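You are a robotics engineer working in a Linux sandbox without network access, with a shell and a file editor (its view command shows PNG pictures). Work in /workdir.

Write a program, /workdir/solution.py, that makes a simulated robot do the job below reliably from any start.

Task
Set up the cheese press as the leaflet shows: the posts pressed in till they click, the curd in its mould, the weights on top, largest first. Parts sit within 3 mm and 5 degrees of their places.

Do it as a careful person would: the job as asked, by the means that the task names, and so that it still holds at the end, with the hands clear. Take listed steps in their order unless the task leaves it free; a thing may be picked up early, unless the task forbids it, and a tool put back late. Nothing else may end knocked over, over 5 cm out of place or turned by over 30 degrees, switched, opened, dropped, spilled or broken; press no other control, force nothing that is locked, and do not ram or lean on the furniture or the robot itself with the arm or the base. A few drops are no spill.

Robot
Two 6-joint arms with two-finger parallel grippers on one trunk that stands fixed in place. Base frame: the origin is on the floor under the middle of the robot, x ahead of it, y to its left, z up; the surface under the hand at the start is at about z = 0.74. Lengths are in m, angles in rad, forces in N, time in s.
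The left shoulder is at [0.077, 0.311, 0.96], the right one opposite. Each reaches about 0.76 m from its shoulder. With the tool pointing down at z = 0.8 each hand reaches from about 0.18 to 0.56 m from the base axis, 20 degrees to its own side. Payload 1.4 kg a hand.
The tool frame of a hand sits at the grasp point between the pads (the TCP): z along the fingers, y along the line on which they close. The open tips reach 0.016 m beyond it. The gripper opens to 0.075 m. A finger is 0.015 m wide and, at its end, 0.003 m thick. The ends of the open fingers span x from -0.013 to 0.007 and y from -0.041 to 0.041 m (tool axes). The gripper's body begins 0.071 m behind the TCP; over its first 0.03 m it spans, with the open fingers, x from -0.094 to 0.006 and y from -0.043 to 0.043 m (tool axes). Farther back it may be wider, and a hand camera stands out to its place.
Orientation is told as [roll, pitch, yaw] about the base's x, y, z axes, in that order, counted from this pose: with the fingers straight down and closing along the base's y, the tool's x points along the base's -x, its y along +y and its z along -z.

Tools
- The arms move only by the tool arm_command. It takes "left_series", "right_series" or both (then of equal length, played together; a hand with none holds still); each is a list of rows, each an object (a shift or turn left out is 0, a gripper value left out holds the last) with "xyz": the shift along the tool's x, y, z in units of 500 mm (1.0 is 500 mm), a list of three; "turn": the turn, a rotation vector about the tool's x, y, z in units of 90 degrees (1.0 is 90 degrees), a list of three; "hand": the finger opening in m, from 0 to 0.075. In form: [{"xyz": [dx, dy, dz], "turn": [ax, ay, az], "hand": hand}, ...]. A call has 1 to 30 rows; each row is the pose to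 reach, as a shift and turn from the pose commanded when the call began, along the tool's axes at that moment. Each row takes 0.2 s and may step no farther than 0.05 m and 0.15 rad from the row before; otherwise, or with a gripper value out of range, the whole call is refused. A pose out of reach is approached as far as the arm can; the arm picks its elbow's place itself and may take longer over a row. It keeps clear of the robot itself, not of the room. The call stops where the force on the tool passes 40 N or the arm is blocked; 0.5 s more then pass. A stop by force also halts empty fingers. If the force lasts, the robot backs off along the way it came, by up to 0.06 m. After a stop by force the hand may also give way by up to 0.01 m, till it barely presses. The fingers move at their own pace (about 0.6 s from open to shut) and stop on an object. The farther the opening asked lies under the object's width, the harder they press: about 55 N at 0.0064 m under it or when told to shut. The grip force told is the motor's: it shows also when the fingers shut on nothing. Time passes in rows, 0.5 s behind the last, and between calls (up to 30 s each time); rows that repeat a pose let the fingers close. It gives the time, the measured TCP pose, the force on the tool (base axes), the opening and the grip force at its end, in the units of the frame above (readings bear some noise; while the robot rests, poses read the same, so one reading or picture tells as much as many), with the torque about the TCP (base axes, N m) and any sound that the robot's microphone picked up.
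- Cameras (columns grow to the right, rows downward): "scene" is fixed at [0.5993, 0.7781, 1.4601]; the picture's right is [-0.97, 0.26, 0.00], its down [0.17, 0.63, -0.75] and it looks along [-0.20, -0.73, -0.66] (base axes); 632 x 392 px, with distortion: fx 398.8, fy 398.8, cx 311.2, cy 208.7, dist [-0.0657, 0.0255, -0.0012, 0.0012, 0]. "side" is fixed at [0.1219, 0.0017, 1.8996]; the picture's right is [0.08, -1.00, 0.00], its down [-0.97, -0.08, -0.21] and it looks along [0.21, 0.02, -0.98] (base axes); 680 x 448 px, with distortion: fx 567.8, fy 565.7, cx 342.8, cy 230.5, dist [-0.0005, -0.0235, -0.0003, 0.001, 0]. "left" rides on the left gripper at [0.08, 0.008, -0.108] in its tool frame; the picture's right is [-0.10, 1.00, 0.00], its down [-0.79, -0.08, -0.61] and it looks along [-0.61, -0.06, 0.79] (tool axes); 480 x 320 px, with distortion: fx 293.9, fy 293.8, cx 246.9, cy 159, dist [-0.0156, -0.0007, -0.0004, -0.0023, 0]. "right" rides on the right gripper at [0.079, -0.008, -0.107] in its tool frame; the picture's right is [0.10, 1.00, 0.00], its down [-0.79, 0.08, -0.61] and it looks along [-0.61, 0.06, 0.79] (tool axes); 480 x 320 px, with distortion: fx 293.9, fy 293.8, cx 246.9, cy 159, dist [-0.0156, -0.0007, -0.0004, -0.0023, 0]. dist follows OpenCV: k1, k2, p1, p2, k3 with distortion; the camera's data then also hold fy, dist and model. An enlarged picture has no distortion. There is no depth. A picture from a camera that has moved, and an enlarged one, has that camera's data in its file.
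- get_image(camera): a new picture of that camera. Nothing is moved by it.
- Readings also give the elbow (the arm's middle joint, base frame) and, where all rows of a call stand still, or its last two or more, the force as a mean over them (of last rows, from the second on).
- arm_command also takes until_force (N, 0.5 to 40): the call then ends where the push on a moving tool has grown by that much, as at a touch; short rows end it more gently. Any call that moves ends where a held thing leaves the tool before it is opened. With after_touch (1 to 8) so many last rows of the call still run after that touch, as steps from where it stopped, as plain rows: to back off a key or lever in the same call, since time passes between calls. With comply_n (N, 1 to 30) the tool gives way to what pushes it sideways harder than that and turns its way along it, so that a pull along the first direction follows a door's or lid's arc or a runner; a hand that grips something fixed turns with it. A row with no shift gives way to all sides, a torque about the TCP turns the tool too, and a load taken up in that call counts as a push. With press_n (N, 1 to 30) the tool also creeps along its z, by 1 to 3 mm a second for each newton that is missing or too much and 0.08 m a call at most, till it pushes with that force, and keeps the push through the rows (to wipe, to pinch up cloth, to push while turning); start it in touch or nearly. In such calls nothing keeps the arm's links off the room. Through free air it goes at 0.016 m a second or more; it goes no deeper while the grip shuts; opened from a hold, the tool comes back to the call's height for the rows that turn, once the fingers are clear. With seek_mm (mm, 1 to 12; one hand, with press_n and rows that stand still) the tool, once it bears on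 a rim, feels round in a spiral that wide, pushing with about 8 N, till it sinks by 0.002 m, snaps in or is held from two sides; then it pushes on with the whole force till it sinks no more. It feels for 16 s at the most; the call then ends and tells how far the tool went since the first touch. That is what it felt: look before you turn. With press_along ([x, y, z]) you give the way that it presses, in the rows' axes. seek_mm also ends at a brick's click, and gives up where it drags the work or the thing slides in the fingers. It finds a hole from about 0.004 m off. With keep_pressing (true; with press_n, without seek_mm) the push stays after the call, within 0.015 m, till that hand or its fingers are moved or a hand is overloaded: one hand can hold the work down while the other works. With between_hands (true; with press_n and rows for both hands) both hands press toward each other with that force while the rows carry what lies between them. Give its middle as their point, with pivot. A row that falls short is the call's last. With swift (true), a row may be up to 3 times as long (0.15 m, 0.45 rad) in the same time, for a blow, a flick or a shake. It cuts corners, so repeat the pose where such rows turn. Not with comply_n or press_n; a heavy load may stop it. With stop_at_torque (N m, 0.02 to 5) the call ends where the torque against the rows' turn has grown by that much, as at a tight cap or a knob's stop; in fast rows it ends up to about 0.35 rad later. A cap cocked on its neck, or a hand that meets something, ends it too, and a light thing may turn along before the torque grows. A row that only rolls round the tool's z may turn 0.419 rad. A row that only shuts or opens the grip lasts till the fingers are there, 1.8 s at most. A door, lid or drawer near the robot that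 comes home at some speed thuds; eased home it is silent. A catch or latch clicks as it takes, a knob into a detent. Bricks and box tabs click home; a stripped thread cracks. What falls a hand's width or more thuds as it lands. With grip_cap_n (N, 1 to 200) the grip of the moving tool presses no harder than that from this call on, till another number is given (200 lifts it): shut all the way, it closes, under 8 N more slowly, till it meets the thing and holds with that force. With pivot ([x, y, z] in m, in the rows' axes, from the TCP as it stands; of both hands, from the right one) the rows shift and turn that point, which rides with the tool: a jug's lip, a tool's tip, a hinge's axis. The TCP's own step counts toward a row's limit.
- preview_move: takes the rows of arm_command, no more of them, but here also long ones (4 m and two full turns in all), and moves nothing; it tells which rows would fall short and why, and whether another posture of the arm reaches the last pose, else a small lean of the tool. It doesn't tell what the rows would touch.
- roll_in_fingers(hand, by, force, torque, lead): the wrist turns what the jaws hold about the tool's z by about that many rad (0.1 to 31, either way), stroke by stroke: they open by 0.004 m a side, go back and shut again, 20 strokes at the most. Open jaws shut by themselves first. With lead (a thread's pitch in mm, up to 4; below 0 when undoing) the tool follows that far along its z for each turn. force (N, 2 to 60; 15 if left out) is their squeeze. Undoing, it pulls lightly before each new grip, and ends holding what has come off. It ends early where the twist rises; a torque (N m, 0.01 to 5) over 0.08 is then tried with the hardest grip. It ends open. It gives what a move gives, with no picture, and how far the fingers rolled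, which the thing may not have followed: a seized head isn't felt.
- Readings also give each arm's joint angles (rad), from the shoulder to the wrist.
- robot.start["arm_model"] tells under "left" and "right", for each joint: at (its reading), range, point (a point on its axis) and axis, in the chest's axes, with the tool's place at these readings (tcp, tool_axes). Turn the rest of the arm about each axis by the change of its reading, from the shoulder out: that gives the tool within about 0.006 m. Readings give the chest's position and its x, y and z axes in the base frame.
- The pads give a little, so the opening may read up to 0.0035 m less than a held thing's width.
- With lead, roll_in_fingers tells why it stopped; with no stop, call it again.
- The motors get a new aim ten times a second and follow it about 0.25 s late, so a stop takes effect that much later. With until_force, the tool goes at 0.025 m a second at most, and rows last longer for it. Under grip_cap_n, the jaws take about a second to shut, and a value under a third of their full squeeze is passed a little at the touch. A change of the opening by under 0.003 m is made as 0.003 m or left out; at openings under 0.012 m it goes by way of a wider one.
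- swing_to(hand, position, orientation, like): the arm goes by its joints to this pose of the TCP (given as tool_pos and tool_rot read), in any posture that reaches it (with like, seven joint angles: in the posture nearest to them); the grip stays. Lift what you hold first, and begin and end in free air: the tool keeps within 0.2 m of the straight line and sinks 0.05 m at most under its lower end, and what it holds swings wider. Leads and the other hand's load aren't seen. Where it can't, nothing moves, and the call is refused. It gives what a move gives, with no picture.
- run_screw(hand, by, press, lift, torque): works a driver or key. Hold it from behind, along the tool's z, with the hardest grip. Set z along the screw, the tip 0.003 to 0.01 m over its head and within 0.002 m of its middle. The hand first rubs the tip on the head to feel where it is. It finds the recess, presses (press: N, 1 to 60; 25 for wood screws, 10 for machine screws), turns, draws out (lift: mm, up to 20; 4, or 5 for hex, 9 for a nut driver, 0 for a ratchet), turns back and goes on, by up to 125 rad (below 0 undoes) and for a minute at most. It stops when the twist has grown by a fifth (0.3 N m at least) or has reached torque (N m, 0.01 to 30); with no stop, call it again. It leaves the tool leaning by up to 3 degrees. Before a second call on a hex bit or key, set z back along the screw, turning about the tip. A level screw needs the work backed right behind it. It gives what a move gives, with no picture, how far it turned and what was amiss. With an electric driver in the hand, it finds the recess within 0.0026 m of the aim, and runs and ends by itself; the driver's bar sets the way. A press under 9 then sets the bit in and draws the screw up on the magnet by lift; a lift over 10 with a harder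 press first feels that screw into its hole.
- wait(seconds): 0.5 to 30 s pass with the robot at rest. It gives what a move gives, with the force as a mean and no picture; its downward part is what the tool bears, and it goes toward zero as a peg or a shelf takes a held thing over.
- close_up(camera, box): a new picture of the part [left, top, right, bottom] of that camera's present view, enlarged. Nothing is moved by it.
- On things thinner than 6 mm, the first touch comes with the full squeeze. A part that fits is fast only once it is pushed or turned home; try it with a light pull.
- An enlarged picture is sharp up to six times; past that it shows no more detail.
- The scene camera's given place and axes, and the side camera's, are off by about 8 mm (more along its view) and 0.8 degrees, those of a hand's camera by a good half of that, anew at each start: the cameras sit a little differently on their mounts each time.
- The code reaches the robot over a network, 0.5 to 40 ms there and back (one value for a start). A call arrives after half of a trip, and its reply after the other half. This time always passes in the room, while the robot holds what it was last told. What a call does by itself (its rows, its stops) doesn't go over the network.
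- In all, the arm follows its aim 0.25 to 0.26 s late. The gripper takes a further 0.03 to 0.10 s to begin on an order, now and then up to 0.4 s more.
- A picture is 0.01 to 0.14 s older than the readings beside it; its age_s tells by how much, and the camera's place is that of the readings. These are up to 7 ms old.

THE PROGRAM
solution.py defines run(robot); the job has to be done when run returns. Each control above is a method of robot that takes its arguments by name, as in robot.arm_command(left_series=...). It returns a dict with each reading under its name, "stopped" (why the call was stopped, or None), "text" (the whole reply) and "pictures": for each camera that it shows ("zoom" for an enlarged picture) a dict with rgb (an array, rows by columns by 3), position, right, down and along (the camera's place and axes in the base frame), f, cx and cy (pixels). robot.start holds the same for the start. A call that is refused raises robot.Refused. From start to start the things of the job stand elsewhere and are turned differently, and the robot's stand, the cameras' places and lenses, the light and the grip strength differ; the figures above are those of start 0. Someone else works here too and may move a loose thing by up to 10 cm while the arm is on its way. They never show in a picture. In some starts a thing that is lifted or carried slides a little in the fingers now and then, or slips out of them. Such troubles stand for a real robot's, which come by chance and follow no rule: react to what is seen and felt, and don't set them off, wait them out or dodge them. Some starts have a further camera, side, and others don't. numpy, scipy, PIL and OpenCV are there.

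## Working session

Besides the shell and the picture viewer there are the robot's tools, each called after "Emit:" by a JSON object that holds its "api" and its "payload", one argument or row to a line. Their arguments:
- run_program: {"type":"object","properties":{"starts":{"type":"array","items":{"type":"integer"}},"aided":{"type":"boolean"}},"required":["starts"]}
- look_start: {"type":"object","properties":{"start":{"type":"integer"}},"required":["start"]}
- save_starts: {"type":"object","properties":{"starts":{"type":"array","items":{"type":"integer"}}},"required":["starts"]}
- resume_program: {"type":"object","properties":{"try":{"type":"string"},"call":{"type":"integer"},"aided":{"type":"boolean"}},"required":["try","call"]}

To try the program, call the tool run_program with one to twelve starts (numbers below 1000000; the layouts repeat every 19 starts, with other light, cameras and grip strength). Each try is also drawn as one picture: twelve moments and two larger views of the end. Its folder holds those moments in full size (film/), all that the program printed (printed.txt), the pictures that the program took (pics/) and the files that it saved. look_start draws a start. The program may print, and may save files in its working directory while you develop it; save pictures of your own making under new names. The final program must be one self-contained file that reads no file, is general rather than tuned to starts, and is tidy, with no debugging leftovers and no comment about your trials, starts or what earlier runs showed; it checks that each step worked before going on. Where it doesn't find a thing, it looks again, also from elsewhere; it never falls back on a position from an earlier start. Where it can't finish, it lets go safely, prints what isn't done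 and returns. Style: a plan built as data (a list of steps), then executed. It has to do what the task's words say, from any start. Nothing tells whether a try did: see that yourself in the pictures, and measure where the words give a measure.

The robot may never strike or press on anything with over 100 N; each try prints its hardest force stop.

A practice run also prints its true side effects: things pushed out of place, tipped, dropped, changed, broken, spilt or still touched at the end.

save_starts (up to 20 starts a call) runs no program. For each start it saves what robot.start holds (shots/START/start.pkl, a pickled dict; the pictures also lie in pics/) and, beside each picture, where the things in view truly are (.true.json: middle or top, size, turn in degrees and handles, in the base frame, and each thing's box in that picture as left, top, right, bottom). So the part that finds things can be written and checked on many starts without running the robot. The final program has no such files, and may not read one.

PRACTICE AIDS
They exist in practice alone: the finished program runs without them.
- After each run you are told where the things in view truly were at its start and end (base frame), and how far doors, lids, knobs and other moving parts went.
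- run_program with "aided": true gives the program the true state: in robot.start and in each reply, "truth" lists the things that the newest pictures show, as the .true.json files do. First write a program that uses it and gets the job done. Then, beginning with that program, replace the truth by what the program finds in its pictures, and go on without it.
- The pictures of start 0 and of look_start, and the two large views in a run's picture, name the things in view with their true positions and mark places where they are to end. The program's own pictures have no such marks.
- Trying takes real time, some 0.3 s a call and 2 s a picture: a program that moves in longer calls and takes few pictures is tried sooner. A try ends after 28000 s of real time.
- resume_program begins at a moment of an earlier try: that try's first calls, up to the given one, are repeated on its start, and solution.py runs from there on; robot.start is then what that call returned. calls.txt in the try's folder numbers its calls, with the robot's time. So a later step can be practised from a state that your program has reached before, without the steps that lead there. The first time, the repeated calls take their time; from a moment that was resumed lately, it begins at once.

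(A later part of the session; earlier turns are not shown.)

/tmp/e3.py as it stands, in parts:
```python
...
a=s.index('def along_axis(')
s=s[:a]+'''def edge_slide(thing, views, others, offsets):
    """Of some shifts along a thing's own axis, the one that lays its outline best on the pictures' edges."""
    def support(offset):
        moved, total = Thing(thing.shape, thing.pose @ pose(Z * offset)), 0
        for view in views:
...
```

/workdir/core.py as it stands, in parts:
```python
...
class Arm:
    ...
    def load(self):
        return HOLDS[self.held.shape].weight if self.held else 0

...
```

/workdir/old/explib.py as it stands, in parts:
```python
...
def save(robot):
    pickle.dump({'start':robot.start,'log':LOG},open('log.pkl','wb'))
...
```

Emit:
{"api": "run_program", "payload": {
  "starts": [200,201,202,203,204,205,206,207,208,209,210,211]
}}

```text
start 200: the program ran to its end; ended at 1155 s after 829 calls; force stops 0; side effects: none; picture: runs/035_start200/film.png
truly, at the start (base frame, m): cheese press base middle [0.437, 0.054, 0.757], turned 152.0 degrees; whey dish middle [0.346, 0.27, 0.76], turned 110.0 degrees; cheese mould middle [0.453, 0.271, 0.777], turned -176.0 degrees; round of curd middle [0.546, 0.511, 0.758], turned -68.0 degrees; follower middle [0.337, 0.416, 0.762], turned 12.0 degrees; pusher block middle [0.48, 0.335, 0.765], turned -90.0 degrees; pressing plate middle [0.56, -0.284, 0.799], turned 63.0 degrees; large press weight middle [0.341, -0.224, 0.762], turned 17.0 degrees; middle press weight middle [0.32, -0.311, 0.762], turned -35.0 degrees; small press weight middle [0.384, -0.143, 0.762], turned -102.0 degrees; press post middle [0.56, 0.42, 0.818], turned -90.0 degrees; press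 post middle [0.56, 0.36, 0.818], turned -90.0 degrees; press post middle [0.56, 0.3, 0.818], turned -90.0 degrees; press post middle [0.56, 0.24, 0.818], turned -90.0 degrees; right cheese board middle [0.455, -0.21, 0.744], turned -90.0 degrees; left cheese board middle [0.455, 0.33, 0.755], turned -90.0 degrees
truly, at the end (base frame, m): cheese press base middle [0.437, 0.054, 0.757], turned 152.0 degrees; whey dish middle [0.437, 0.053, 0.78], turned 94.0 degrees; cheese mould middle [0.437, 0.054, 0.801], turned 140.0 degrees; round of curd middle [0.438, 0.053, 0.795], turned -122.0 degrees; follower middle [0.437, 0.054, 0.827], turned -38.0 degrees; pusher block middle [0.437, 0.053, 0.838], turned -126.0 degrees; pressing plate middle [0.438, 0.054, 0.904], turned 152.0 degrees; large press weight middle [0.438, 0.054, 0.881], turned 41.0 degrees; middle press weight middle [0.438, 0.055, 0.908], turned 41.0 degrees; small press weight middle [0.438, 0.054, 0.934], turned -85.0 degrees; press post middle [0.389, 0.138, 0.825], turned -125.0 degrees; press post middle [0.341, 0.046, 0.825], turned -132.0 degrees; press post middle [0.534, 0.061, 0.825], turned -109.0 degrees; press post middle [0.486, -0.031, 0.825], turned -126.0 degrees; left cheese board middle [0.455, 0.33, 0.755], turned -90.0 degrees; right cheese board middle [0.455, -0.21, 0.744], turned -90.0 degrees
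Trying to put the mould in its place: it is not where it was.
Trying to put the mould in its place: it is not where it was.

start 201: the program ran to its end; ended at 1178 s after 820 calls; force stops 0; side effects: none; picture: runs/035_start201/film.png
truly, at the start (base frame, m): cheese press base middle [0.456, 0.015, 0.757], turned 102.0 degrees; whey dish middle [0.353, 0.205, 0.76], turned -91.0 degrees; cheese mould middle [0.496, 0.212, 0.777], turned -40.0 degrees; round of curd middle [0.553, 0.458, 0.758], turned 102.0 degrees; follower middle [0.425, 0.361, 0.762], turned -110.0 degrees; pusher block middle [0.317, 0.39, 0.765], turned 89.0 degrees; pressing plate middle [0.567, -0.35, 0.799], turned -111.0 degrees; large press weight middle [0.373, -0.283, 0.762], turned 81.0 degrees; middle press weight middle [0.308, -0.395, 0.759], turned 73.0 degrees; small press weight middle [0.387, -0.167, 0.762], turned -94.0 degrees; press post middle [0.56, 0.37, 0.818], turned -90.0 degrees; press post middle [0.56, 0.31, 0.818], turned -90.0 degrees; press post middle [0.56, 0.25, 0.818], turned -90.0 degrees; press post middle [0.56, 0.19, 0.818], turned -90.0 degrees; right cheese board middle [0.456, -0.264, 0.744], turned -94.0 degrees; left cheese board middle [0.455, 0.28, 0.755], turned -90.0 degrees
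truly, at the end (base frame, m): cheese press base middle [0.456, 0.015, 0.757], turned 102.0 degrees; whey dish middle [0.456, 0.014, 0.78], turned -141.0 degrees; cheese mould middle [0.457, 0.015, 0.801], turned -73.0 degrees; round of curd middle [0.456, 0.015, 0.795], turned 51.0 degrees; follower middle [0.458, 0.016, 0.827], turned -150.0 degrees; pusher block middle [0.459, 0.016, 0.838], turned 20.0 degrees; pressing plate middle [0.457, 0.016, 0.904], turned -78.0 degrees; large press weight middle [0.457, 0.017, 0.881], turned 117.0 degrees; middle press weight middle [0.457, 0.017, 0.908], turned 169.0 degrees; small press weight middle [0.457, 0.017, 0.934], turned -74.0 degrees; press post middle [0.388, 0.085, 0.825], turned -131.0 degrees; press post middle [0.49, 0.106, 0.825], turned -116.0 degrees; press post middle [0.422, -0.076, 0.825], turned -132.0 degrees; press post middle [0.524, -0.055, 0.825], turned -111.0 degrees; left cheese board middle [0.455, 0.28, 0.755], turned -90.0 degrees; right cheese board middle [0.456, -0.264, 0.744], turned -94.0 degrees
Trying to press post 3 in till it clicks: the right arm finds no free way.
Trying to put the plate in its place: it slipped out of the right hand.

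start 202: the program ran to its end; ended at 1174 s after 832 calls; force stops 0; side effects: none; picture: runs/035_start202/film.png
truly, at the start (base frame, m): cheese press base middle [0.37, -0.011, 0.757], turned 0.0 degrees; whey dish middle [0.221, 0.181, 0.76], turned -180.0 degrees; cheese mould middle [0.38, 0.147, 0.777], turned -90.0 degrees; round of curd middle [0.433, 0.394, 0.758], turned -171.0 degrees; follower middle [0.303, 0.353, 0.762], turned -26.0 degrees; pusher block middle [0.364, 0.251, 0.765], turned -137.0 degrees; pressing plate middle [0.423, -0.3, 0.799], turned -86.0 degrees; large press weight middle [0.311, -0.346, 0.762], turned 100.0 degrees; middle press weight middle [0.228, -0.435, 0.76], turned -32.0 degrees; small press weight middle [0.271, -0.193, 0.762], turned 16.0 degrees; press post middle [0.46, 0.32, 0.818], turned -90.0 degrees; press post middle [0.46, 0.26, 0.818], turned -90.0 degrees; press post middle [0.46, 0.2, 0.818], turned -90.0 degrees; press post middle [0.46, 0.14, 0.818], turned -90.0 degrees; right cheese board middle [0.361, -0.305, 0.744], turned -86.0 degrees; left cheese board middle [0.355, 0.23, 0.755], turned -90.0 degrees
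truly, at the end (base frame, m): cheese press base middle [0.37, -0.011, 0.757], turned 0.0 degrees; whey dish middle [0.371, -0.011, 0.78], turned -179.0 degrees; cheese mould middle [0.37, -0.011, 0.801], turned -111.0 degrees; round of curd middle [0.37, -0.012, 0.795], turned 125.0 degrees; follower middle [0.371, -0.011, 0.827], turned -110.0 degrees; pusher block middle [0.371, -0.011, 0.838], turned -174.0 degrees; pressing plate middle [0.371, -0.01, 0.904], turned 0.0 degrees; large press weight middle [0.371, -0.011, 0.881], turned -178.0 degrees; middle press weight middle [0.371, -0.011, 0.908], turned -120.0 degrees; small press weight middle [0.371, -0.011, 0.934], turned -2.0 degrees; press post middle [0.289, 0.042, 0.825], turned -143.0 degrees; press post middle [0.288, -0.062, 0.825], turned -144.0 degrees; press post middle [0.453, 0.041, 0.825], turned -115.0 degrees; press post middle [0.452, -0.063, 0.825], turned -119.0 degrees; right cheese board middle [0.361, -0.305, 0.744], turned -86.0 degrees; left cheese board middle [0.355, 0.23, 0.755], turned -90.0 degrees
Trying to put the small weight in its place: it slipped out of the right hand.

start 203: the program ran to its end; ended at 1175 s after 844 calls; force stops 0; side effects: none; picture: runs/035_start203/film.png
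truly, at the start (base frame, m): cheese press base middle [0.425, 0.019, 0.757], turned -93.0 degrees; whey dish middle [0.325, 0.215, 0.76], turned -90.0 degrees; cheese mould middle [0.43, 0.197, 0.777], turned -90.0 degrees; round of curd middle [0.551, 0.441, 0.758], turned 173.0 degrees; follower middle [0.301, 0.413, 0.761], turned -44.0 degrees; pusher block middle [0.414, 0.276, 0.765], turned -96.0 degrees; pressing plate middle [0.5, -0.331, 0.799], turned 166.0 degrees; large press weight middle [0.264, -0.281, 0.762], turned -45.0 degrees; middle press weight middle [0.317, -0.395, 0.762], turned -97.0 degrees; small press weight middle [0.335, -0.141, 0.76], turned -173.0 degrees; press post middle [0.51, 0.37, 0.818], turned -90.0 degrees; press post middle [0.51, 0.31, 0.818], turned -90.0 degrees; press post middle [0.51, 0.25, 0.818], turned -90.0 degrees; press post middle [0.51, 0.19, 0.818], turned -90.0 degrees; right cheese board middle [0.397, -0.278, 0.744], turned -93.0 degrees; left cheese board middle [0.405, 0.28, 0.755], turned -90.0 degrees
truly, at the end (base frame, m): cheese press base middle [0.425, 0.02, 0.757], turned -93.0 degrees; whey dish middle [0.425, 0.02, 0.78], turned -93.0 degrees; cheese mould middle [0.426, 0.02, 0.801], turned -129.0 degrees; round of curd middle [0.427, 0.02, 0.795], turned 123.0 degrees; follower middle [0.426, 0.02, 0.827], turned -135.0 degrees; pusher block middle [0.426, 0.02, 0.838], turned -129.0 degrees; pressing plate middle [0.425, 0.02, 0.904], turned -93.0 degrees; large press weight middle [0.426, 0.019, 0.881], turned -67.0 degrees; middle press weight middle [0.426, 0.021, 0.908], turned -8.0 degrees; small press weight middle [0.426, 0.02, 0.934], turned 170.0 degrees; press post middle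 [0.378, 0.104, 0.825], turned -129.0 degrees; press post middle [0.481, 0.099, 0.825], turned -114.0 degrees; press post middle [0.368, -0.059, 0.825], turned -129.0 degrees; press post middle [0.472, -0.065, 0.825], turned -125.0 degrees; right cheese board middle [0.397, -0.278, 0.744], turned -93.0 degrees; left cheese board middle [0.405, 0.28, 0.755], turned -90.0 degrees
Trying to put the mould in its place: it is not where it was.
Trying to put the mould in its place: it slipped out of the left hand.

start 204: the program ran to its end; ended at 1133 s after 773 calls; force stops 0; side effects: none; picture: runs/035_start204/film.png
truly, at the start (base frame, m): cheese press base middle [0.308, -0.029, 0.757], turned 161.0 degrees; whey dish middle [0.275, 0.165, 0.76], turned -90.0 degrees; cheese mould middle [0.38, 0.147, 0.777], turned -90.0 degrees; round of curd middle [0.501, 0.396, 0.758], turned 10.0 degrees; follower middle [0.274, 0.332, 0.762], turned -177.0 degrees; pusher block middle [0.407, 0.259, 0.765], turned 8.0 degrees; pressing plate middle [0.467, -0.384, 0.799], turned -148.0 degrees; large press weight middle [0.293, -0.292, 0.762], turned 147.0 degrees; middle press weight middle [0.221, -0.374, 0.762], turned 80.0 degrees; small press weight middle [0.28, -0.218, 0.762], turned -90.0 degrees; press post middle [0.46, 0.32, 0.818], turned -90.0 degrees; press post middle [0.46, 0.26, 0.818], turned -90.0 degrees; press post middle [0.46, 0.2, 0.818], turned -90.0 degrees; press post middle [0.46, 0.14, 0.818], turned -90.0 degrees; left cheese board middle [0.355, 0.23, 0.755], turned -90.0 degrees; right cheese board middle [0.355, -0.31, 0.744], turned -90.0 degrees
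truly, at the end (base frame, m): cheese press base middle [0.308, -0.029, 0.757], turned 161.0 degrees; whey dish middle [0.309, -0.03, 0.78], turned -105.0 degrees; cheese mould middle [0.308, -0.029, 0.801], turned -112.0 degrees; round of curd middle [0.308, -0.029, 0.795], turned -51.0 degrees; follower middle [0.308, -0.029, 0.827], turned 81.0 degrees; pusher block middle [0.309, -0.03, 0.838], turned -40.0 degrees; pressing plate middle [0.309, -0.028, 0.904], turned -19.0 degrees; large press weight middle [0.308, -0.029, 0.881], turned 148.0 degrees; middle press weight middle [0.309, -0.029, 0.908], turned -89.0 degrees; small press weight middle [0.308, -0.029, 0.934], turned -95.0 degrees; press post middle [0.248, 0.047, 0.825], turned -138.0 degrees; press post middle [0.214, -0.051, 0.825], turned -148.0 degrees; press post middle [0.403, -0.007, 0.825], turned -117.0 degrees; press post middle [0.368, -0.105, 0.825], turned -140.0 degrees; right cheese board middle [0.355, -0.31, 0.744], turned -90.0 degrees; left cheese board middle [0.355, 0.23, 0.755], turned -90.0 degrees
Trying to put the mould in its place: it is not where it was.
Trying to put the pusher in its place: it is not where it was.

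start 205: the program ran to its end; ended at 1171 s after 862 calls; force stops 0; side effects: none; picture: runs/035_start205/film.png
truly, at the start (base frame, m): cheese press base middle [0.433, 0.111, 0.757], turned 164.0 degrees; whey dish middle [0.326, 0.316, 0.76], turned 61.0 degrees; cheese mould middle [0.486, 0.347, 0.777], turned 64.0 degrees; round of curd middle [0.565, 0.557, 0.758], turned 176.0 degrees; follower middle [0.38, 0.455, 0.762], turned -90.0 degrees; pusher block middle [0.439, 0.457, 0.765], turned 2.0 degrees; pressing plate middle [0.518, -0.172, 0.799], turned -93.0 degrees; large press weight middle [0.381, -0.163, 0.762], turned -93.0 degrees; middle press weight middle [0.305, -0.27, 0.761], turned 39.0 degrees; small press weight middle [0.393, -0.088, 0.762], turned -5.0 degrees; press post middle [0.56, 0.47, 0.818], turned -90.0 degrees; press post middle [0.56, 0.41, 0.818], turned -90.0 degrees; press post middle [0.56, 0.35, 0.818], turned -90.0 degrees; press post middle [0.56, 0.29, 0.818], turned -90.0 degrees; left cheese board middle [0.455, 0.38, 0.755], turned -90.0 degrees; right cheese board middle [0.456, -0.169, 0.744], turned -93.0 degrees
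truly, at the end (base frame, m): cheese press base middle [0.433, 0.111, 0.757], turned 164.0 degrees; whey dish middle [0.432, 0.112, 0.78], turned 33.0 degrees; cheese mould middle [0.433, 0.112, 0.801], turned 20.0 degrees; round of curd middle [0.434, 0.112, 0.795], turned 126.0 degrees; follower middle [0.433, 0.112, 0.827], turned -144.0 degrees; pusher block middle [0.433, 0.111, 0.838], turned -45.0 degrees; pressing plate middle [0.433, 0.112, 0.904], turned -17.0 degrees; large press weight middle [0.433, 0.113, 0.881], turned -69.0 degrees; middle press weight middle [0.433, 0.112, 0.908], turned 91.0 degrees; small press weight middle [0.434, 0.112, 0.934], turned 5.0 degrees; press post middle [0.369, 0.185, 0.825], turned -131.0 degrees; press post middle [0.34, 0.085, 0.825], turned -147.0 degrees; press post middle [0.526, 0.138, 0.825], turned -114.0 degrees; press post middle [0.497, 0.038, 0.825], turned -122.0 degrees; left cheese board middle [0.455, 0.38, 0.755], turned -90.0 degrees; right cheese board middle [0.456, -0.169, 0.744], turned -93.0 degrees

start 206: the program ran to its end; ended at 1152 s after 800 calls; force stops 0; side effects: none; picture: runs/035_start206/film.png
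truly, at the start (base frame, m): cheese press base middle [0.307, 0.114, 0.757], turned -148.0 degrees; whey dish middle [0.275, 0.315, 0.76], turned -90.0 degrees; cheese mould middle [0.38, 0.297, 0.777], turned -90.0 degrees; round of curd middle [0.38, 0.522, 0.764], turned 128.0 degrees; follower middle [0.288, 0.498, 0.762], turned 8.0 degrees; pusher block middle [0.198, 0.417, 0.761], turned -97.0 degrees; pressing plate middle [0.399, -0.26, 0.799], turned -2.0 degrees; large press weight middle [0.262, -0.166, 0.762], turned -95.0 degrees; middle press weight middle [0.203, -0.271, 0.762], turned 72.0 degrees; small press weight middle [0.271, -0.078, 0.762], turned -95.0 degrees; press post middle [0.46, 0.47, 0.818], turned -90.0 degrees; press post middle [0.46, 0.41, 0.818], turned -90.0 degrees; press post middle [0.46, 0.35, 0.818], turned -90.0 degrees; press post middle [0.46, 0.29, 0.818], turned -90.0 degrees; left cheese board middle [0.355, 0.38, 0.755], turned -90.0 degrees; right cheese board middle [0.336, -0.176, 0.744], turned -95.0 degrees
truly, at the end (base frame, m): cheese press base middle [0.307, 0.114, 0.757], turned -148.0 degrees; whey dish middle [0.307, 0.114, 0.78], turned -129.0 degrees; cheese mould middle [0.308, 0.115, 0.801], turned -135.0 degrees; round of curd middle [0.309, 0.113, 0.795], turned 45.0 degrees; follower middle [0.308, 0.115, 0.827], turned -80.0 degrees; pusher block middle [0.307, 0.116, 0.838], turned -158.0 degrees; pressing plate middle [0.307, 0.116, 0.904], turned 32.0 degrees; large press weight middle [0.307, 0.115, 0.881], turned -107.0 degrees; middle press weight middle [0.306, 0.116, 0.908], turned 15.0 degrees; small press weight middle [0.308, 0.116, 0.934], turned -109.0 degrees; press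 post middle [0.21, 0.116, 0.825], turned -141.0 degrees; press post middle [0.349, 0.202, 0.825], turned -118.0 degrees; press post middle [0.265, 0.027, 0.825], turned -151.0 degrees; press post middle [0.404, 0.113, 0.825], turned -118.0 degrees; left cheese board middle [0.355, 0.38, 0.755], turned -90.0 degrees; right cheese board middle [0.336, -0.176, 0.744], turned -95.0 degrees
Trying to put the mould in its place: it is not where it was.

start 207: the program ran to its end; ended at 1202 s after 830 calls; force stops 0; side effects: none; picture: runs/035_start207/film.png
truly, at the start (base frame, m): cheese press base middle [0.369, -0.095, 0.757], turned -21.0 degrees; whey dish middle [0.311, 0.12, 0.76], turned 41.0 degrees; cheese mould middle [0.437, 0.162, 0.777], turned -4.0 degrees; round of curd middle [0.463, 0.36, 0.758], turned 126.0 degrees; follower middle [0.382, 0.285, 0.762], turned 89.0 degrees; pusher block middle [0.254, 0.268, 0.762], turned 66.0 degrees; pressing plate middle [0.485, -0.401, 0.799], turned -180.0 degrees; large press weight middle [0.247, -0.366, 0.759], turned 155.0 degrees; middle press weight middle [0.283, -0.49, 0.759], turned 143.0 degrees; small press weight middle [0.336, -0.295, 0.762], turned -36.0 degrees; press post middle [0.51, 0.27, 0.818], turned -90.0 degrees; press post middle [0.51, 0.21, 0.818], turned -90.0 degrees; press post middle [0.51, 0.15, 0.818], turned -90.0 degrees; press post middle [0.51, 0.09, 0.818], turned -90.0 degrees; left cheese board middle [0.405, 0.18, 0.755], turned -90.0 degrees; right cheese board middle [0.405, -0.352, 0.744], turned -91.0 degrees
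truly, at the end (base frame, m): cheese press base middle [0.369, -0.095, 0.757], turned -21.0 degrees; whey dish middle [0.369, -0.095, 0.78], turned -34.0 degrees; cheese mould middle [0.37, -0.095, 0.801], turned -62.0 degrees; round of curd middle [0.369, -0.096, 0.795], turned 67.0 degrees; follower middle [0.371, -0.095, 0.827], turned 40.0 degrees; pusher block middle [0.371, -0.095, 0.838], turned 134.0 degrees; pressing plate middle [0.369, -0.094, 0.904], turned 159.0 degrees; large press weight middle [0.37, -0.094, 0.881], turned -46.0 degrees; middle press weight middle [0.369, -0.095, 0.908], turned -116.0 degrees; small press weight middle [0.369, -0.094, 0.934], turned -5.0 degrees; press post middle [0.311, -0.017, 0.825], turned -141.0 degrees; press post middle [0.274, -0.114, 0.825], turned -147.0 degrees; press post middle [0.464, -0.076, 0.825], turned -118.0 degrees; press post middle [0.427, -0.173, 0.825], turned -109.0 degrees; right cheese board middle [0.405, -0.352, 0.744], turned -91.0 degrees; left cheese board middle [0.405, 0.18, 0.755], turned -90.0 degrees

start 208: the program ran to its end; ended at 1137 s after 790 calls; force stops 0; side effects: none; picture: runs/035_start208/film.png
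truly, at the start (base frame, m): cheese press base middle [0.465, 0.008, 0.757], turned -82.0 degrees; whey dish middle [0.375, 0.215, 0.76], turned -90.0 degrees; cheese mould middle [0.488, 0.198, 0.777], turned 83.0 degrees; round of curd middle [0.516, 0.45, 0.758], turned 71.0 degrees; follower middle [0.344, 0.344, 0.762], turned -122.0 degrees; pusher block middle [0.48, 0.285, 0.765], turned -90.0 degrees; pressing plate middle [0.584, -0.323, 0.799], turned 15.0 degrees; large press weight middle [0.305, -0.269, 0.76], turned -3.0 degrees; middle press weight middle [0.364, -0.375, 0.762], turned 121.0 degrees; small press weight middle [0.375, -0.166, 0.762], turned -87.0 degrees; press post middle [0.56, 0.37, 0.818], turned -90.0 degrees; press post middle [0.56, 0.31, 0.818], turned -90.0 degrees; press post middle [0.56, 0.25, 0.818], turned -90.0 degrees; press post middle [0.56, 0.19, 0.818], turned -90.0 degrees; right cheese board middle [0.455, -0.255, 0.744], turned -87.0 degrees; left cheese board middle [0.455, 0.28, 0.755], turned -90.0 degrees
truly, at the end (base frame, m): cheese press base middle [0.465, 0.008, 0.757], turned -82.0 degrees; whey dish middle [0.466, 0.008, 0.78], turned -57.0 degrees; cheese mould middle [0.466, 0.009, 0.801], turned 41.0 degrees; round of curd middle [0.466, 0.011, 0.795], turned 12.0 degrees; follower middle [0.467, 0.009, 0.827], turned -174.0 degrees; pusher block middle [0.467, 0.009, 0.838], turned -126.0 degrees; pressing plate middle [0.466, 0.008, 0.904], turned 98.0 degrees; large press weight middle [0.466, 0.009, 0.881], turned -19.0 degrees; middle press weight middle [0.466, 0.009, 0.908], turned 174.0 degrees; small press weight middle [0.466, 0.009, 0.934], turned -71.0 degrees; press post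 middle [0.402, 0.082, 0.825], turned -129.0 degrees; press post middle [0.504, 0.097, 0.825], turned -111.0 degrees; press post middle [0.426, -0.081, 0.825], turned -125.0 degrees; press post middle [0.528, -0.065, 0.825], turned -104.0 degrees; left cheese board middle [0.455, 0.28, 0.755], turned -90.0 degrees; right cheese board middle [0.455, -0.255, 0.744], turned -87.0 degrees

start 209: the program ran to its end; ended at 1120 s after 775 calls; force stops 0; side effects: none; picture: runs/035_start209/film.png
truly, at the start (base frame, m): cheese press base middle [0.355, -0.038, 0.757], turned 177.0 degrees; whey dish middle [0.329, 0.154, 0.76], turned 76.0 degrees; cheese mould middle [0.43, 0.147, 0.777], turned -90.0 degrees; round of curd middle [0.495, 0.408, 0.758], turned 69.0 degrees; follower middle [0.325, 0.328, 0.762], turned -54.0 degrees; pusher block middle [0.42, 0.32, 0.765], turned -103.0 degrees; pressing plate middle [0.515, -0.384, 0.799], turned 115.0 degrees; large press weight middle [0.33, -0.307, 0.762], turned -90.0 degrees; middle press weight middle [0.278, -0.441, 0.761], turned 25.0 degrees; small press weight middle [0.33, -0.218, 0.762], turned -90.0 degrees; press post middle [0.51, 0.32, 0.818], turned -90.0 degrees; press post middle [0.51, 0.26, 0.818], turned -90.0 degrees; press post middle [0.51, 0.2, 0.818], turned -90.0 degrees; press post middle [0.51, 0.14, 0.818], turned -90.0 degrees; right cheese board middle [0.405, -0.31, 0.744], turned -90.0 degrees; left cheese board middle [0.405, 0.23, 0.755], turned -90.0 degrees
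truly, at the end (base frame, m): cheese press base middle [0.355, -0.038, 0.757], turned 177.0 degrees; whey dish middle [0.354, -0.038, 0.78], turned 50.0 degrees; cheese mould middle [0.355, -0.038, 0.801], turned -111.0 degrees; round of curd middle [0.355, -0.037, 0.795], turned 6.0 degrees; follower middle [0.354, -0.038, 0.827], turned -80.0 degrees; pusher block middle [0.355, -0.038, 0.838], turned -151.0 degrees; pressing plate middle [0.355, -0.037, 0.904], turned 177.0 degrees; large press weight middle [0.355, -0.037, 0.881], turned -36.0 degrees; middle press weight middle [0.355, -0.038, 0.908], turned 125.0 degrees; small press weight middle [0.354, -0.037, 0.934], turned -63.0 degrees; press post middle [0.276, 0.018, 0.825], turned -146.0 degrees; press post middle [0.27, -0.086, 0.825], turned -151.0 degrees; press post middle [0.439, 0.01, 0.825], turned -116.0 degrees; press post middle [0.434, -0.094, 0.825], turned -131.0 degrees; right cheese board middle [0.405, -0.31, 0.744], turned -90.0 degrees; left cheese board middle [0.405, 0.23, 0.755], turned -90.0 degrees
Trying to put the follower in its place: it is not where it was.

start 210: the program ran to its end; ended at 1318 s after 927 calls; force stops 0; side effects: none; picture: runs/035_start210/film.png
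truly, at the start (base frame, m): cheese press base middle [0.284, 0.072, 0.757], turned 159.0 degrees; whey dish middle [0.277, 0.272, 0.76], turned -93.0 degrees; cheese mould middle [0.381, 0.248, 0.777], turned -93.0 degrees; round of curd middle [0.48, 0.508, 0.758], turned -87.0 degrees; follower middle [0.273, 0.418, 0.762], turned -10.0 degrees; pusher block middle [0.379, 0.326, 0.765], turned -179.0 degrees; pressing plate middle [0.441, -0.311, 0.799], turned -60.0 degrees; large press weight middle [0.213, -0.237, 0.76], turned -152.0 degrees; middle press weight middle [0.245, -0.33, 0.762], turned -82.0 degrees; small press weight middle [0.275, -0.138, 0.762], turned 39.0 degrees; press post middle [0.471, 0.415, 0.818], turned -93.0 degrees; press post middle [0.467, 0.355, 0.818], turned -93.0 degrees; press post middle [0.464, 0.296, 0.818], turned -93.0 degrees; press post middle [0.46, 0.236, 0.818], turned -93.0 degrees; right cheese board middle [0.363, -0.215, 0.744], turned -90.0 degrees; left cheese board middle [0.361, 0.332, 0.755], turned -93.0 degrees
truly, at the end (base frame, m): cheese press base middle [0.284, 0.074, 0.757], turned 158.0 degrees; whey dish middle [0.283, 0.074, 0.78], turned -130.0 degrees; cheese mould middle [0.283, 0.075, 0.801], turned -147.0 degrees; round of curd middle [0.284, 0.076, 0.795], turned -154.0 degrees; follower middle [0.283, 0.075, 0.827], turned -114.0 degrees; pusher block middle [0.283, 0.074, 0.838], turned 137.0 degrees; pressing plate middle [0.285, 0.074, 0.904], turned -21.0 degrees; large press weight middle [0.284, 0.074, 0.881], turned 37.0 degrees; middle press weight middle [0.284, 0.074, 0.908], turned 70.0 degrees; small press weight middle [0.284, 0.073, 0.934], turned 40.0 degrees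; press post middle [0.227, 0.152, 0.825], turned -153.0 degrees; press post middle [0.188, 0.055, 0.825], turned -160.0 degrees; press post middle [0.379, 0.092, 0.825], turned -126.0 degrees; press post middle [0.341, -0.005, 0.825], turned -136.0 degrees; left cheese board middle [0.361, 0.332, 0.755], turned -93.0 degrees; right cheese board middle [0.363, -0.215, 0.744], turned -90.0 degrees
Trying to put the curd in its place: it slipped out of the left hand.
Trying to put post 4 in its place: the left arm fell short.

start 211: the program ran to its end; ended at 1276 s after 904 calls; force stops 0; side effects: none; picture: runs/035_start211/film.png
truly, at the start (base frame, m): cheese press base middle [0.43, -0.002, 0.757], turned -76.0 degrees; whey dish middle [0.425, 0.215, 0.76], turned -90.0 degrees; cheese mould middle [0.53, 0.197, 0.777], turned -90.0 degrees; round of curd middle [0.531, 0.385, 0.767], turned 40.0 degrees; follower middle [0.399, 0.37, 0.762], turned -14.0 degrees; pusher block middle [0.525, 0.259, 0.765], turned 2.0 degrees; pressing plate middle [0.581, -0.349, 0.799], turned 177.0 degrees; large press weight middle [0.425, -0.27, 0.762], turned -89.0 degrees; middle press weight middle [0.356, -0.376, 0.761], turned -11.0 degrees; small press weight middle [0.424, -0.181, 0.762], turned -89.0 degrees; press post middle [0.61, 0.37, 0.818], turned -90.0 degrees; press post middle [0.61, 0.31, 0.818], turned -90.0 degrees; press post middle [0.61, 0.25, 0.818], turned -90.0 degrees; press post middle [0.61, 0.19, 0.818], turned -90.0 degrees; right cheese board middle [0.5, -0.271, 0.744], turned -89.0 degrees; left cheese board middle [0.505, 0.28, 0.755], turned -90.0 degrees
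truly, at the end (base frame, m): cheese press base middle [0.43, -0.003, 0.757], turned -76.0 degrees; whey dish middle [0.431, -0.003, 0.78], turned -60.0 degrees; cheese mould middle [0.431, -0.002, 0.801], turned -99.0 degrees; round of curd middle [0.431, -0.003, 0.795], turned -7.0 degrees; follower middle [0.431, -0.002, 0.827], turned -60.0 degrees; pusher block middle [0.432, -0.002, 0.839], turned -32.0 degrees; pressing plate middle [0.431, -0.002, 0.905], turned -76.0 degrees; large press weight middle [0.43, -0.002, 0.881], turned -57.0 degrees; middle press weight middle [0.141, -0.12, 0.07], turned -120.0 degrees; small press weight middle [0.424, -0.181, 0.762], turned -89.0 degrees; press post middle [0.36, 0.065, 0.825], turned -142.0 degrees; press post middle [0.461, 0.089, 0.825], turned -121.0 degrees; press post middle [0.399, -0.095, 0.825], turned -129.0 degrees; press post middle [0.5, -0.07, 0.825], turned -100.0 degrees; right cheese board middle [0.5, -0.271, 0.744], turned -89.0 degrees; left cheese board middle [0.504, 0.28, 0.755], turned -90.0 degrees
Trying to put post 1 in its place: the left hand is held back.
Trying to put the middle weight in its place: it slipped out of the right hand.
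Stopped: the middle weight is not to be found. Not done: put the middle weight in its place; put the small weight in its place
```

```bash
cd /workdir && for d in runs/035_*; do cp solution.py $d/sol.py; done; ls runs/035_start211 runs/035_start211/film; grep -c . runs/035_start211/calls.txt; grep -n swing runs/035_start211/calls.txt; ls runs/035_start211/pics | tail -150 | grep png | sort -n | tr '\n' ' '
```

```text
runs/035_start211:
calls.txt
film
film.png
pics
printed.txt
sol.py
solution.py

runs/035_start211/film:
00_0s.png
01_36s.png
02_76s.png
03_115s.png
04_206s.png
05_287s.png
06_446s.png
07_615s.png
08_804s.png
09_938s.png
10_1101s.png
11_1276s.png
904
781:781 1083.9 s swing_to
776_zoom.png 779_zoom.png 780_zoom.png 782_zoom.png 783_zoom.png 786_zoom.png 787_zoom.png 804_zoom.png 805_zoom.png 810_zoom.png 811_zoom.png 814_zoom.png 815_zoom.png 818_zoom.png 819_zoom.png 823_zoom.png 826_zoom.png 829_zoom.png 833_zoom.png 840_zoom.png 842_zoom.png 845_zoom.png 847_zoom.png 849_zoom.png 852_zoom.png 854_zoom.png 856_zoom.png 859_zoom.png 861_zoom.png 863_zoom.png 865_zoom.png 867_zoom.png 869_zoom.png 871_zoom.png 873_zoom.png 875_zoom.png 877_zoom.png 880_zoom.png 882_zoom.png 885_zoom.png 887_zoom.png 889_zoom.png 891_zoom.png 893_zoom.png 895_zoom.png 897_zoom.png 899_zoom.png 901_zoom.png 903_zoom.png 905_zoom.png 907_zoom.png 910_zoom.png 912_zoom.png 914_zoom.png 916_zoom.png 918_zoom.png 920_zoom.png 922_zoom.png 924_zoom.png 926_zoom.png 929_zoom.png 931_zoom.png 933_zoom.png 936_zoom.png 938_zoom.png 940_zoom.png 942_zoom.png 944_zoom.png 946_zoom.png 948_zoom.png 950_zoom.png 952_zoom.png 954_zoom.png 956_zoom.png 958_zoom.png 
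```

View /workdir/runs/035_start211/film.png

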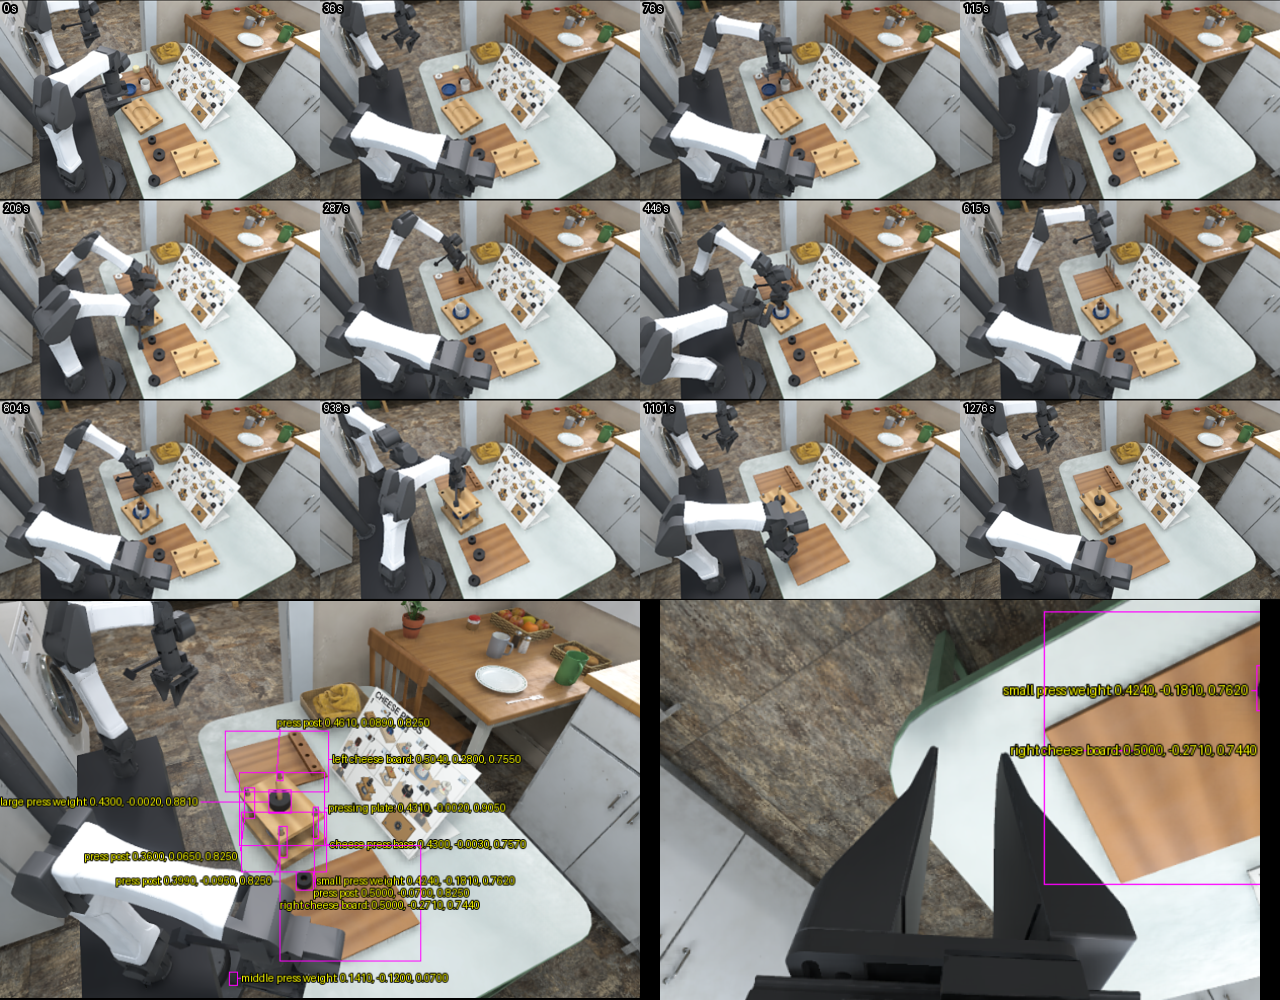

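```bash
cd /workdir && sed -n 762,790p runs/035_start211/calls.txt | tr '\n' ';'; python - <<'E'
from PIL import Image
import json,numpy as np
np.set_printoptions(precision=3,suppress=True)
fs=[805,811,815,819,829,833]
import glob,os
al=sorted(int(os.path.basename(f).split('_')[0]) for f in glob.glob('/workdir/runs/035_start211/pics/*_zoom.png'))
calls=[l.split() for l in open('/workdir/runs/035_start211/calls.txt')]
cu=[int(c[0]) for c in calls if c[-1]=='close_up']
print(len(al),len(cu))
mp=dict(zip(cu,al));sel=[c for c in cu if 764<=c<=793][:6];print(sel)
o=Image.new('RGB',(3*420,2*280))
for i,c in enumerate(sel):
    f='/workdir/runs/035_start211/pics/%03d_zoom'%mp[c]
    o.paste(Image.open(f+'.png').convert('RGB').resize((420,280)),(i%3*420,i//3*280))
    d=json.load(open(f+'.json'));print(c,{k:d[k] for k in d if k in('position','along','time_s')})
o.save('/workdir/v/a.png')
E
```

```text
762 1048.4 s arm_command;763 1049.9 s arm_command;764 1049.9 s close_up;765 1049.9 s close_up;766 1054.3 s arm_command;767 1061.4 s arm_command;768 1063.4 s arm_command;769 1063.4 s close_up;770 1065.0 s arm_command;771 1071.2 s arm_command;772 1071.3 s close_up;773 1073.1 s arm_command;774 1074.8 s arm_command;775 1074.8 s close_up;776 1076.0 s arm_command;777 1077.7 s arm_command;778 1080.1 s arm_command;779 1080.1 s close_up;780 1083.2 s arm_command;781 1083.9 s swing_to;782 1085.5 s arm_command;783 1087.0 s arm_command;784 1090.3 s arm_command;785 1093.8 s arm_command;786 1093.8 s close_up;787 1097.1 s arm_command;788 1097.1 s close_up;789 1101.3 s arm_command;790 1101.3 s close_up;312 312
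[764, 765, 769, 772, 775, 779]
764 {'position': [0.3328, -0.0775, 0.9876], 'along': [0.7325, 0.6115, -0.2991]}
765 {'position': [0.2152, 0.2022, 1.062], 'along': [0.7342, -0.6583, -0.166]}
769 {'position': [0.203, -0.4361, 0.9795], 'along': [0.7142, 0.2543, -0.6521]}
772 {'position': [0.2214, -0.4242, 0.8412], 'along': [0.9445, 0.3259, -0.0412]}
775 {'position': [0.22, -0.425, 0.7846], 'along': [0.9443, 0.3268, -0.037]}
779 {'position': [0.2151, -0.4236, 0.8383], 'along': [0.9444, 0.3255, -0.048]}
```

View /workdir/v/a.png

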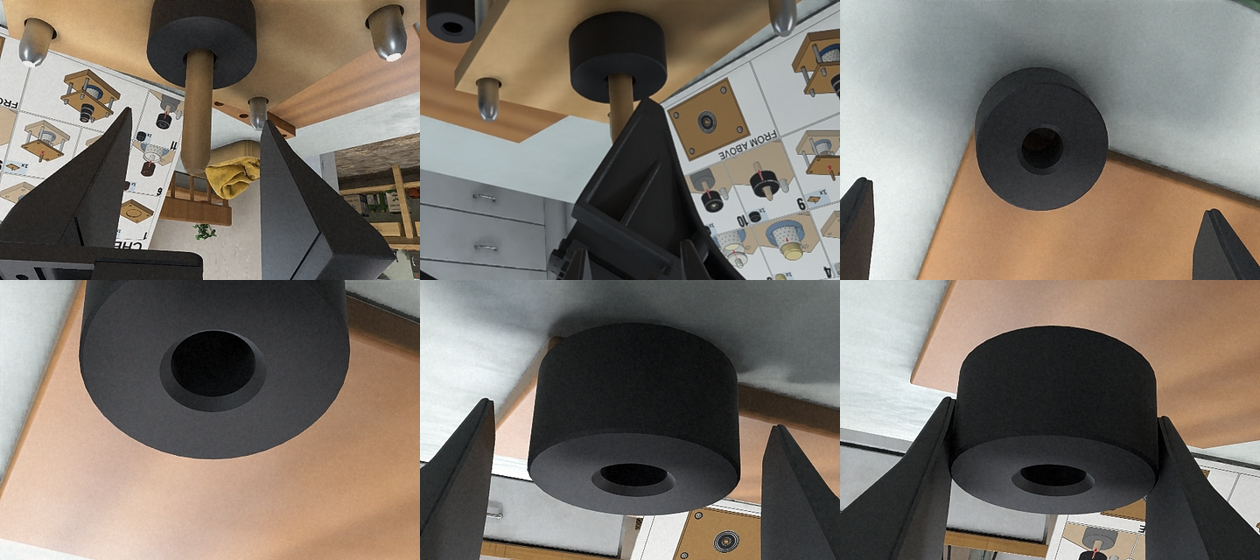

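```bash
cd /workdir; ls; wc -l src/*.py; ls runs | tail -15
```

```text
build.py
cal.pkl
colours.pkl
core.py
dev.py
devlog.py
e1.py
e2.py
e3.py
ed.py
exp1.py
exp2.py
exp3.py
exp4.py
exp5.py
exp6.py
exp7.py
exp8.py
exp9.py
fake.py
final.py
fits.pkl
force.py
fr.py
frames.py
frames_017.pkl
keep_017.py
keep_022.py
kin.py
l1.py
l2.py
l3.py
l4.py
l5.py
l6.py
lay.py
m1.py
m2.py
m3.py
m4.py
m5.py
m6.py
m7.py
m8.py
mh.py
mont.py
moves.pkl
notes.txt
old
onside.py
p1.py
pics
plot.py
replay.py
runs
shots
snap.py
snaps
solution.py
spots.pkl
src
start0
stock.py
t1.py
t10.py
t11.py
t12.py
t13.py
t14.py
t15.py
t16.py
t17.py
t18.py
t19.py
t2.py
t20.py
t21.py
t22.py
t23.py
t24.py
t25.py
t26.py
t27.py
t28.py
t29.py
t3.py
t30.py
t31.py
t32.py
t33.py
t34.py
t35.py
t36.py
t37.py
t38.py
t39.py
t4.py
t40.py
t41.py
t5.py
t6.py
t7.py
t8.py
t9.py
tcal.py
tcal2.py
tcol.py
tcov.py
tfind.py
tfing.py
tjoint.py
tk.py
tl.py
tlag.py
tools_layout.py
tplan.py
v
v1.py
v2.py
vis.py
   111 src/a_head.py
   197 src/b_shapes.py
    79 src/c_parts.py
    61 src/d_kinematics.py
   245 src/e_vision.py
   219 src/f_arm.py
   267 src/g_find.py
    79 src/h_calibrate.py
   259 src/i_plan.py
   658 src/j_job.py
  2175 total
034_start183
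034_start186
034_start189
035_start200
035_start201
035_start202
035_start203
035_start204
035_start205
035_start206
035_start207
035_start208
035_start209
035_start210
035_start211
```

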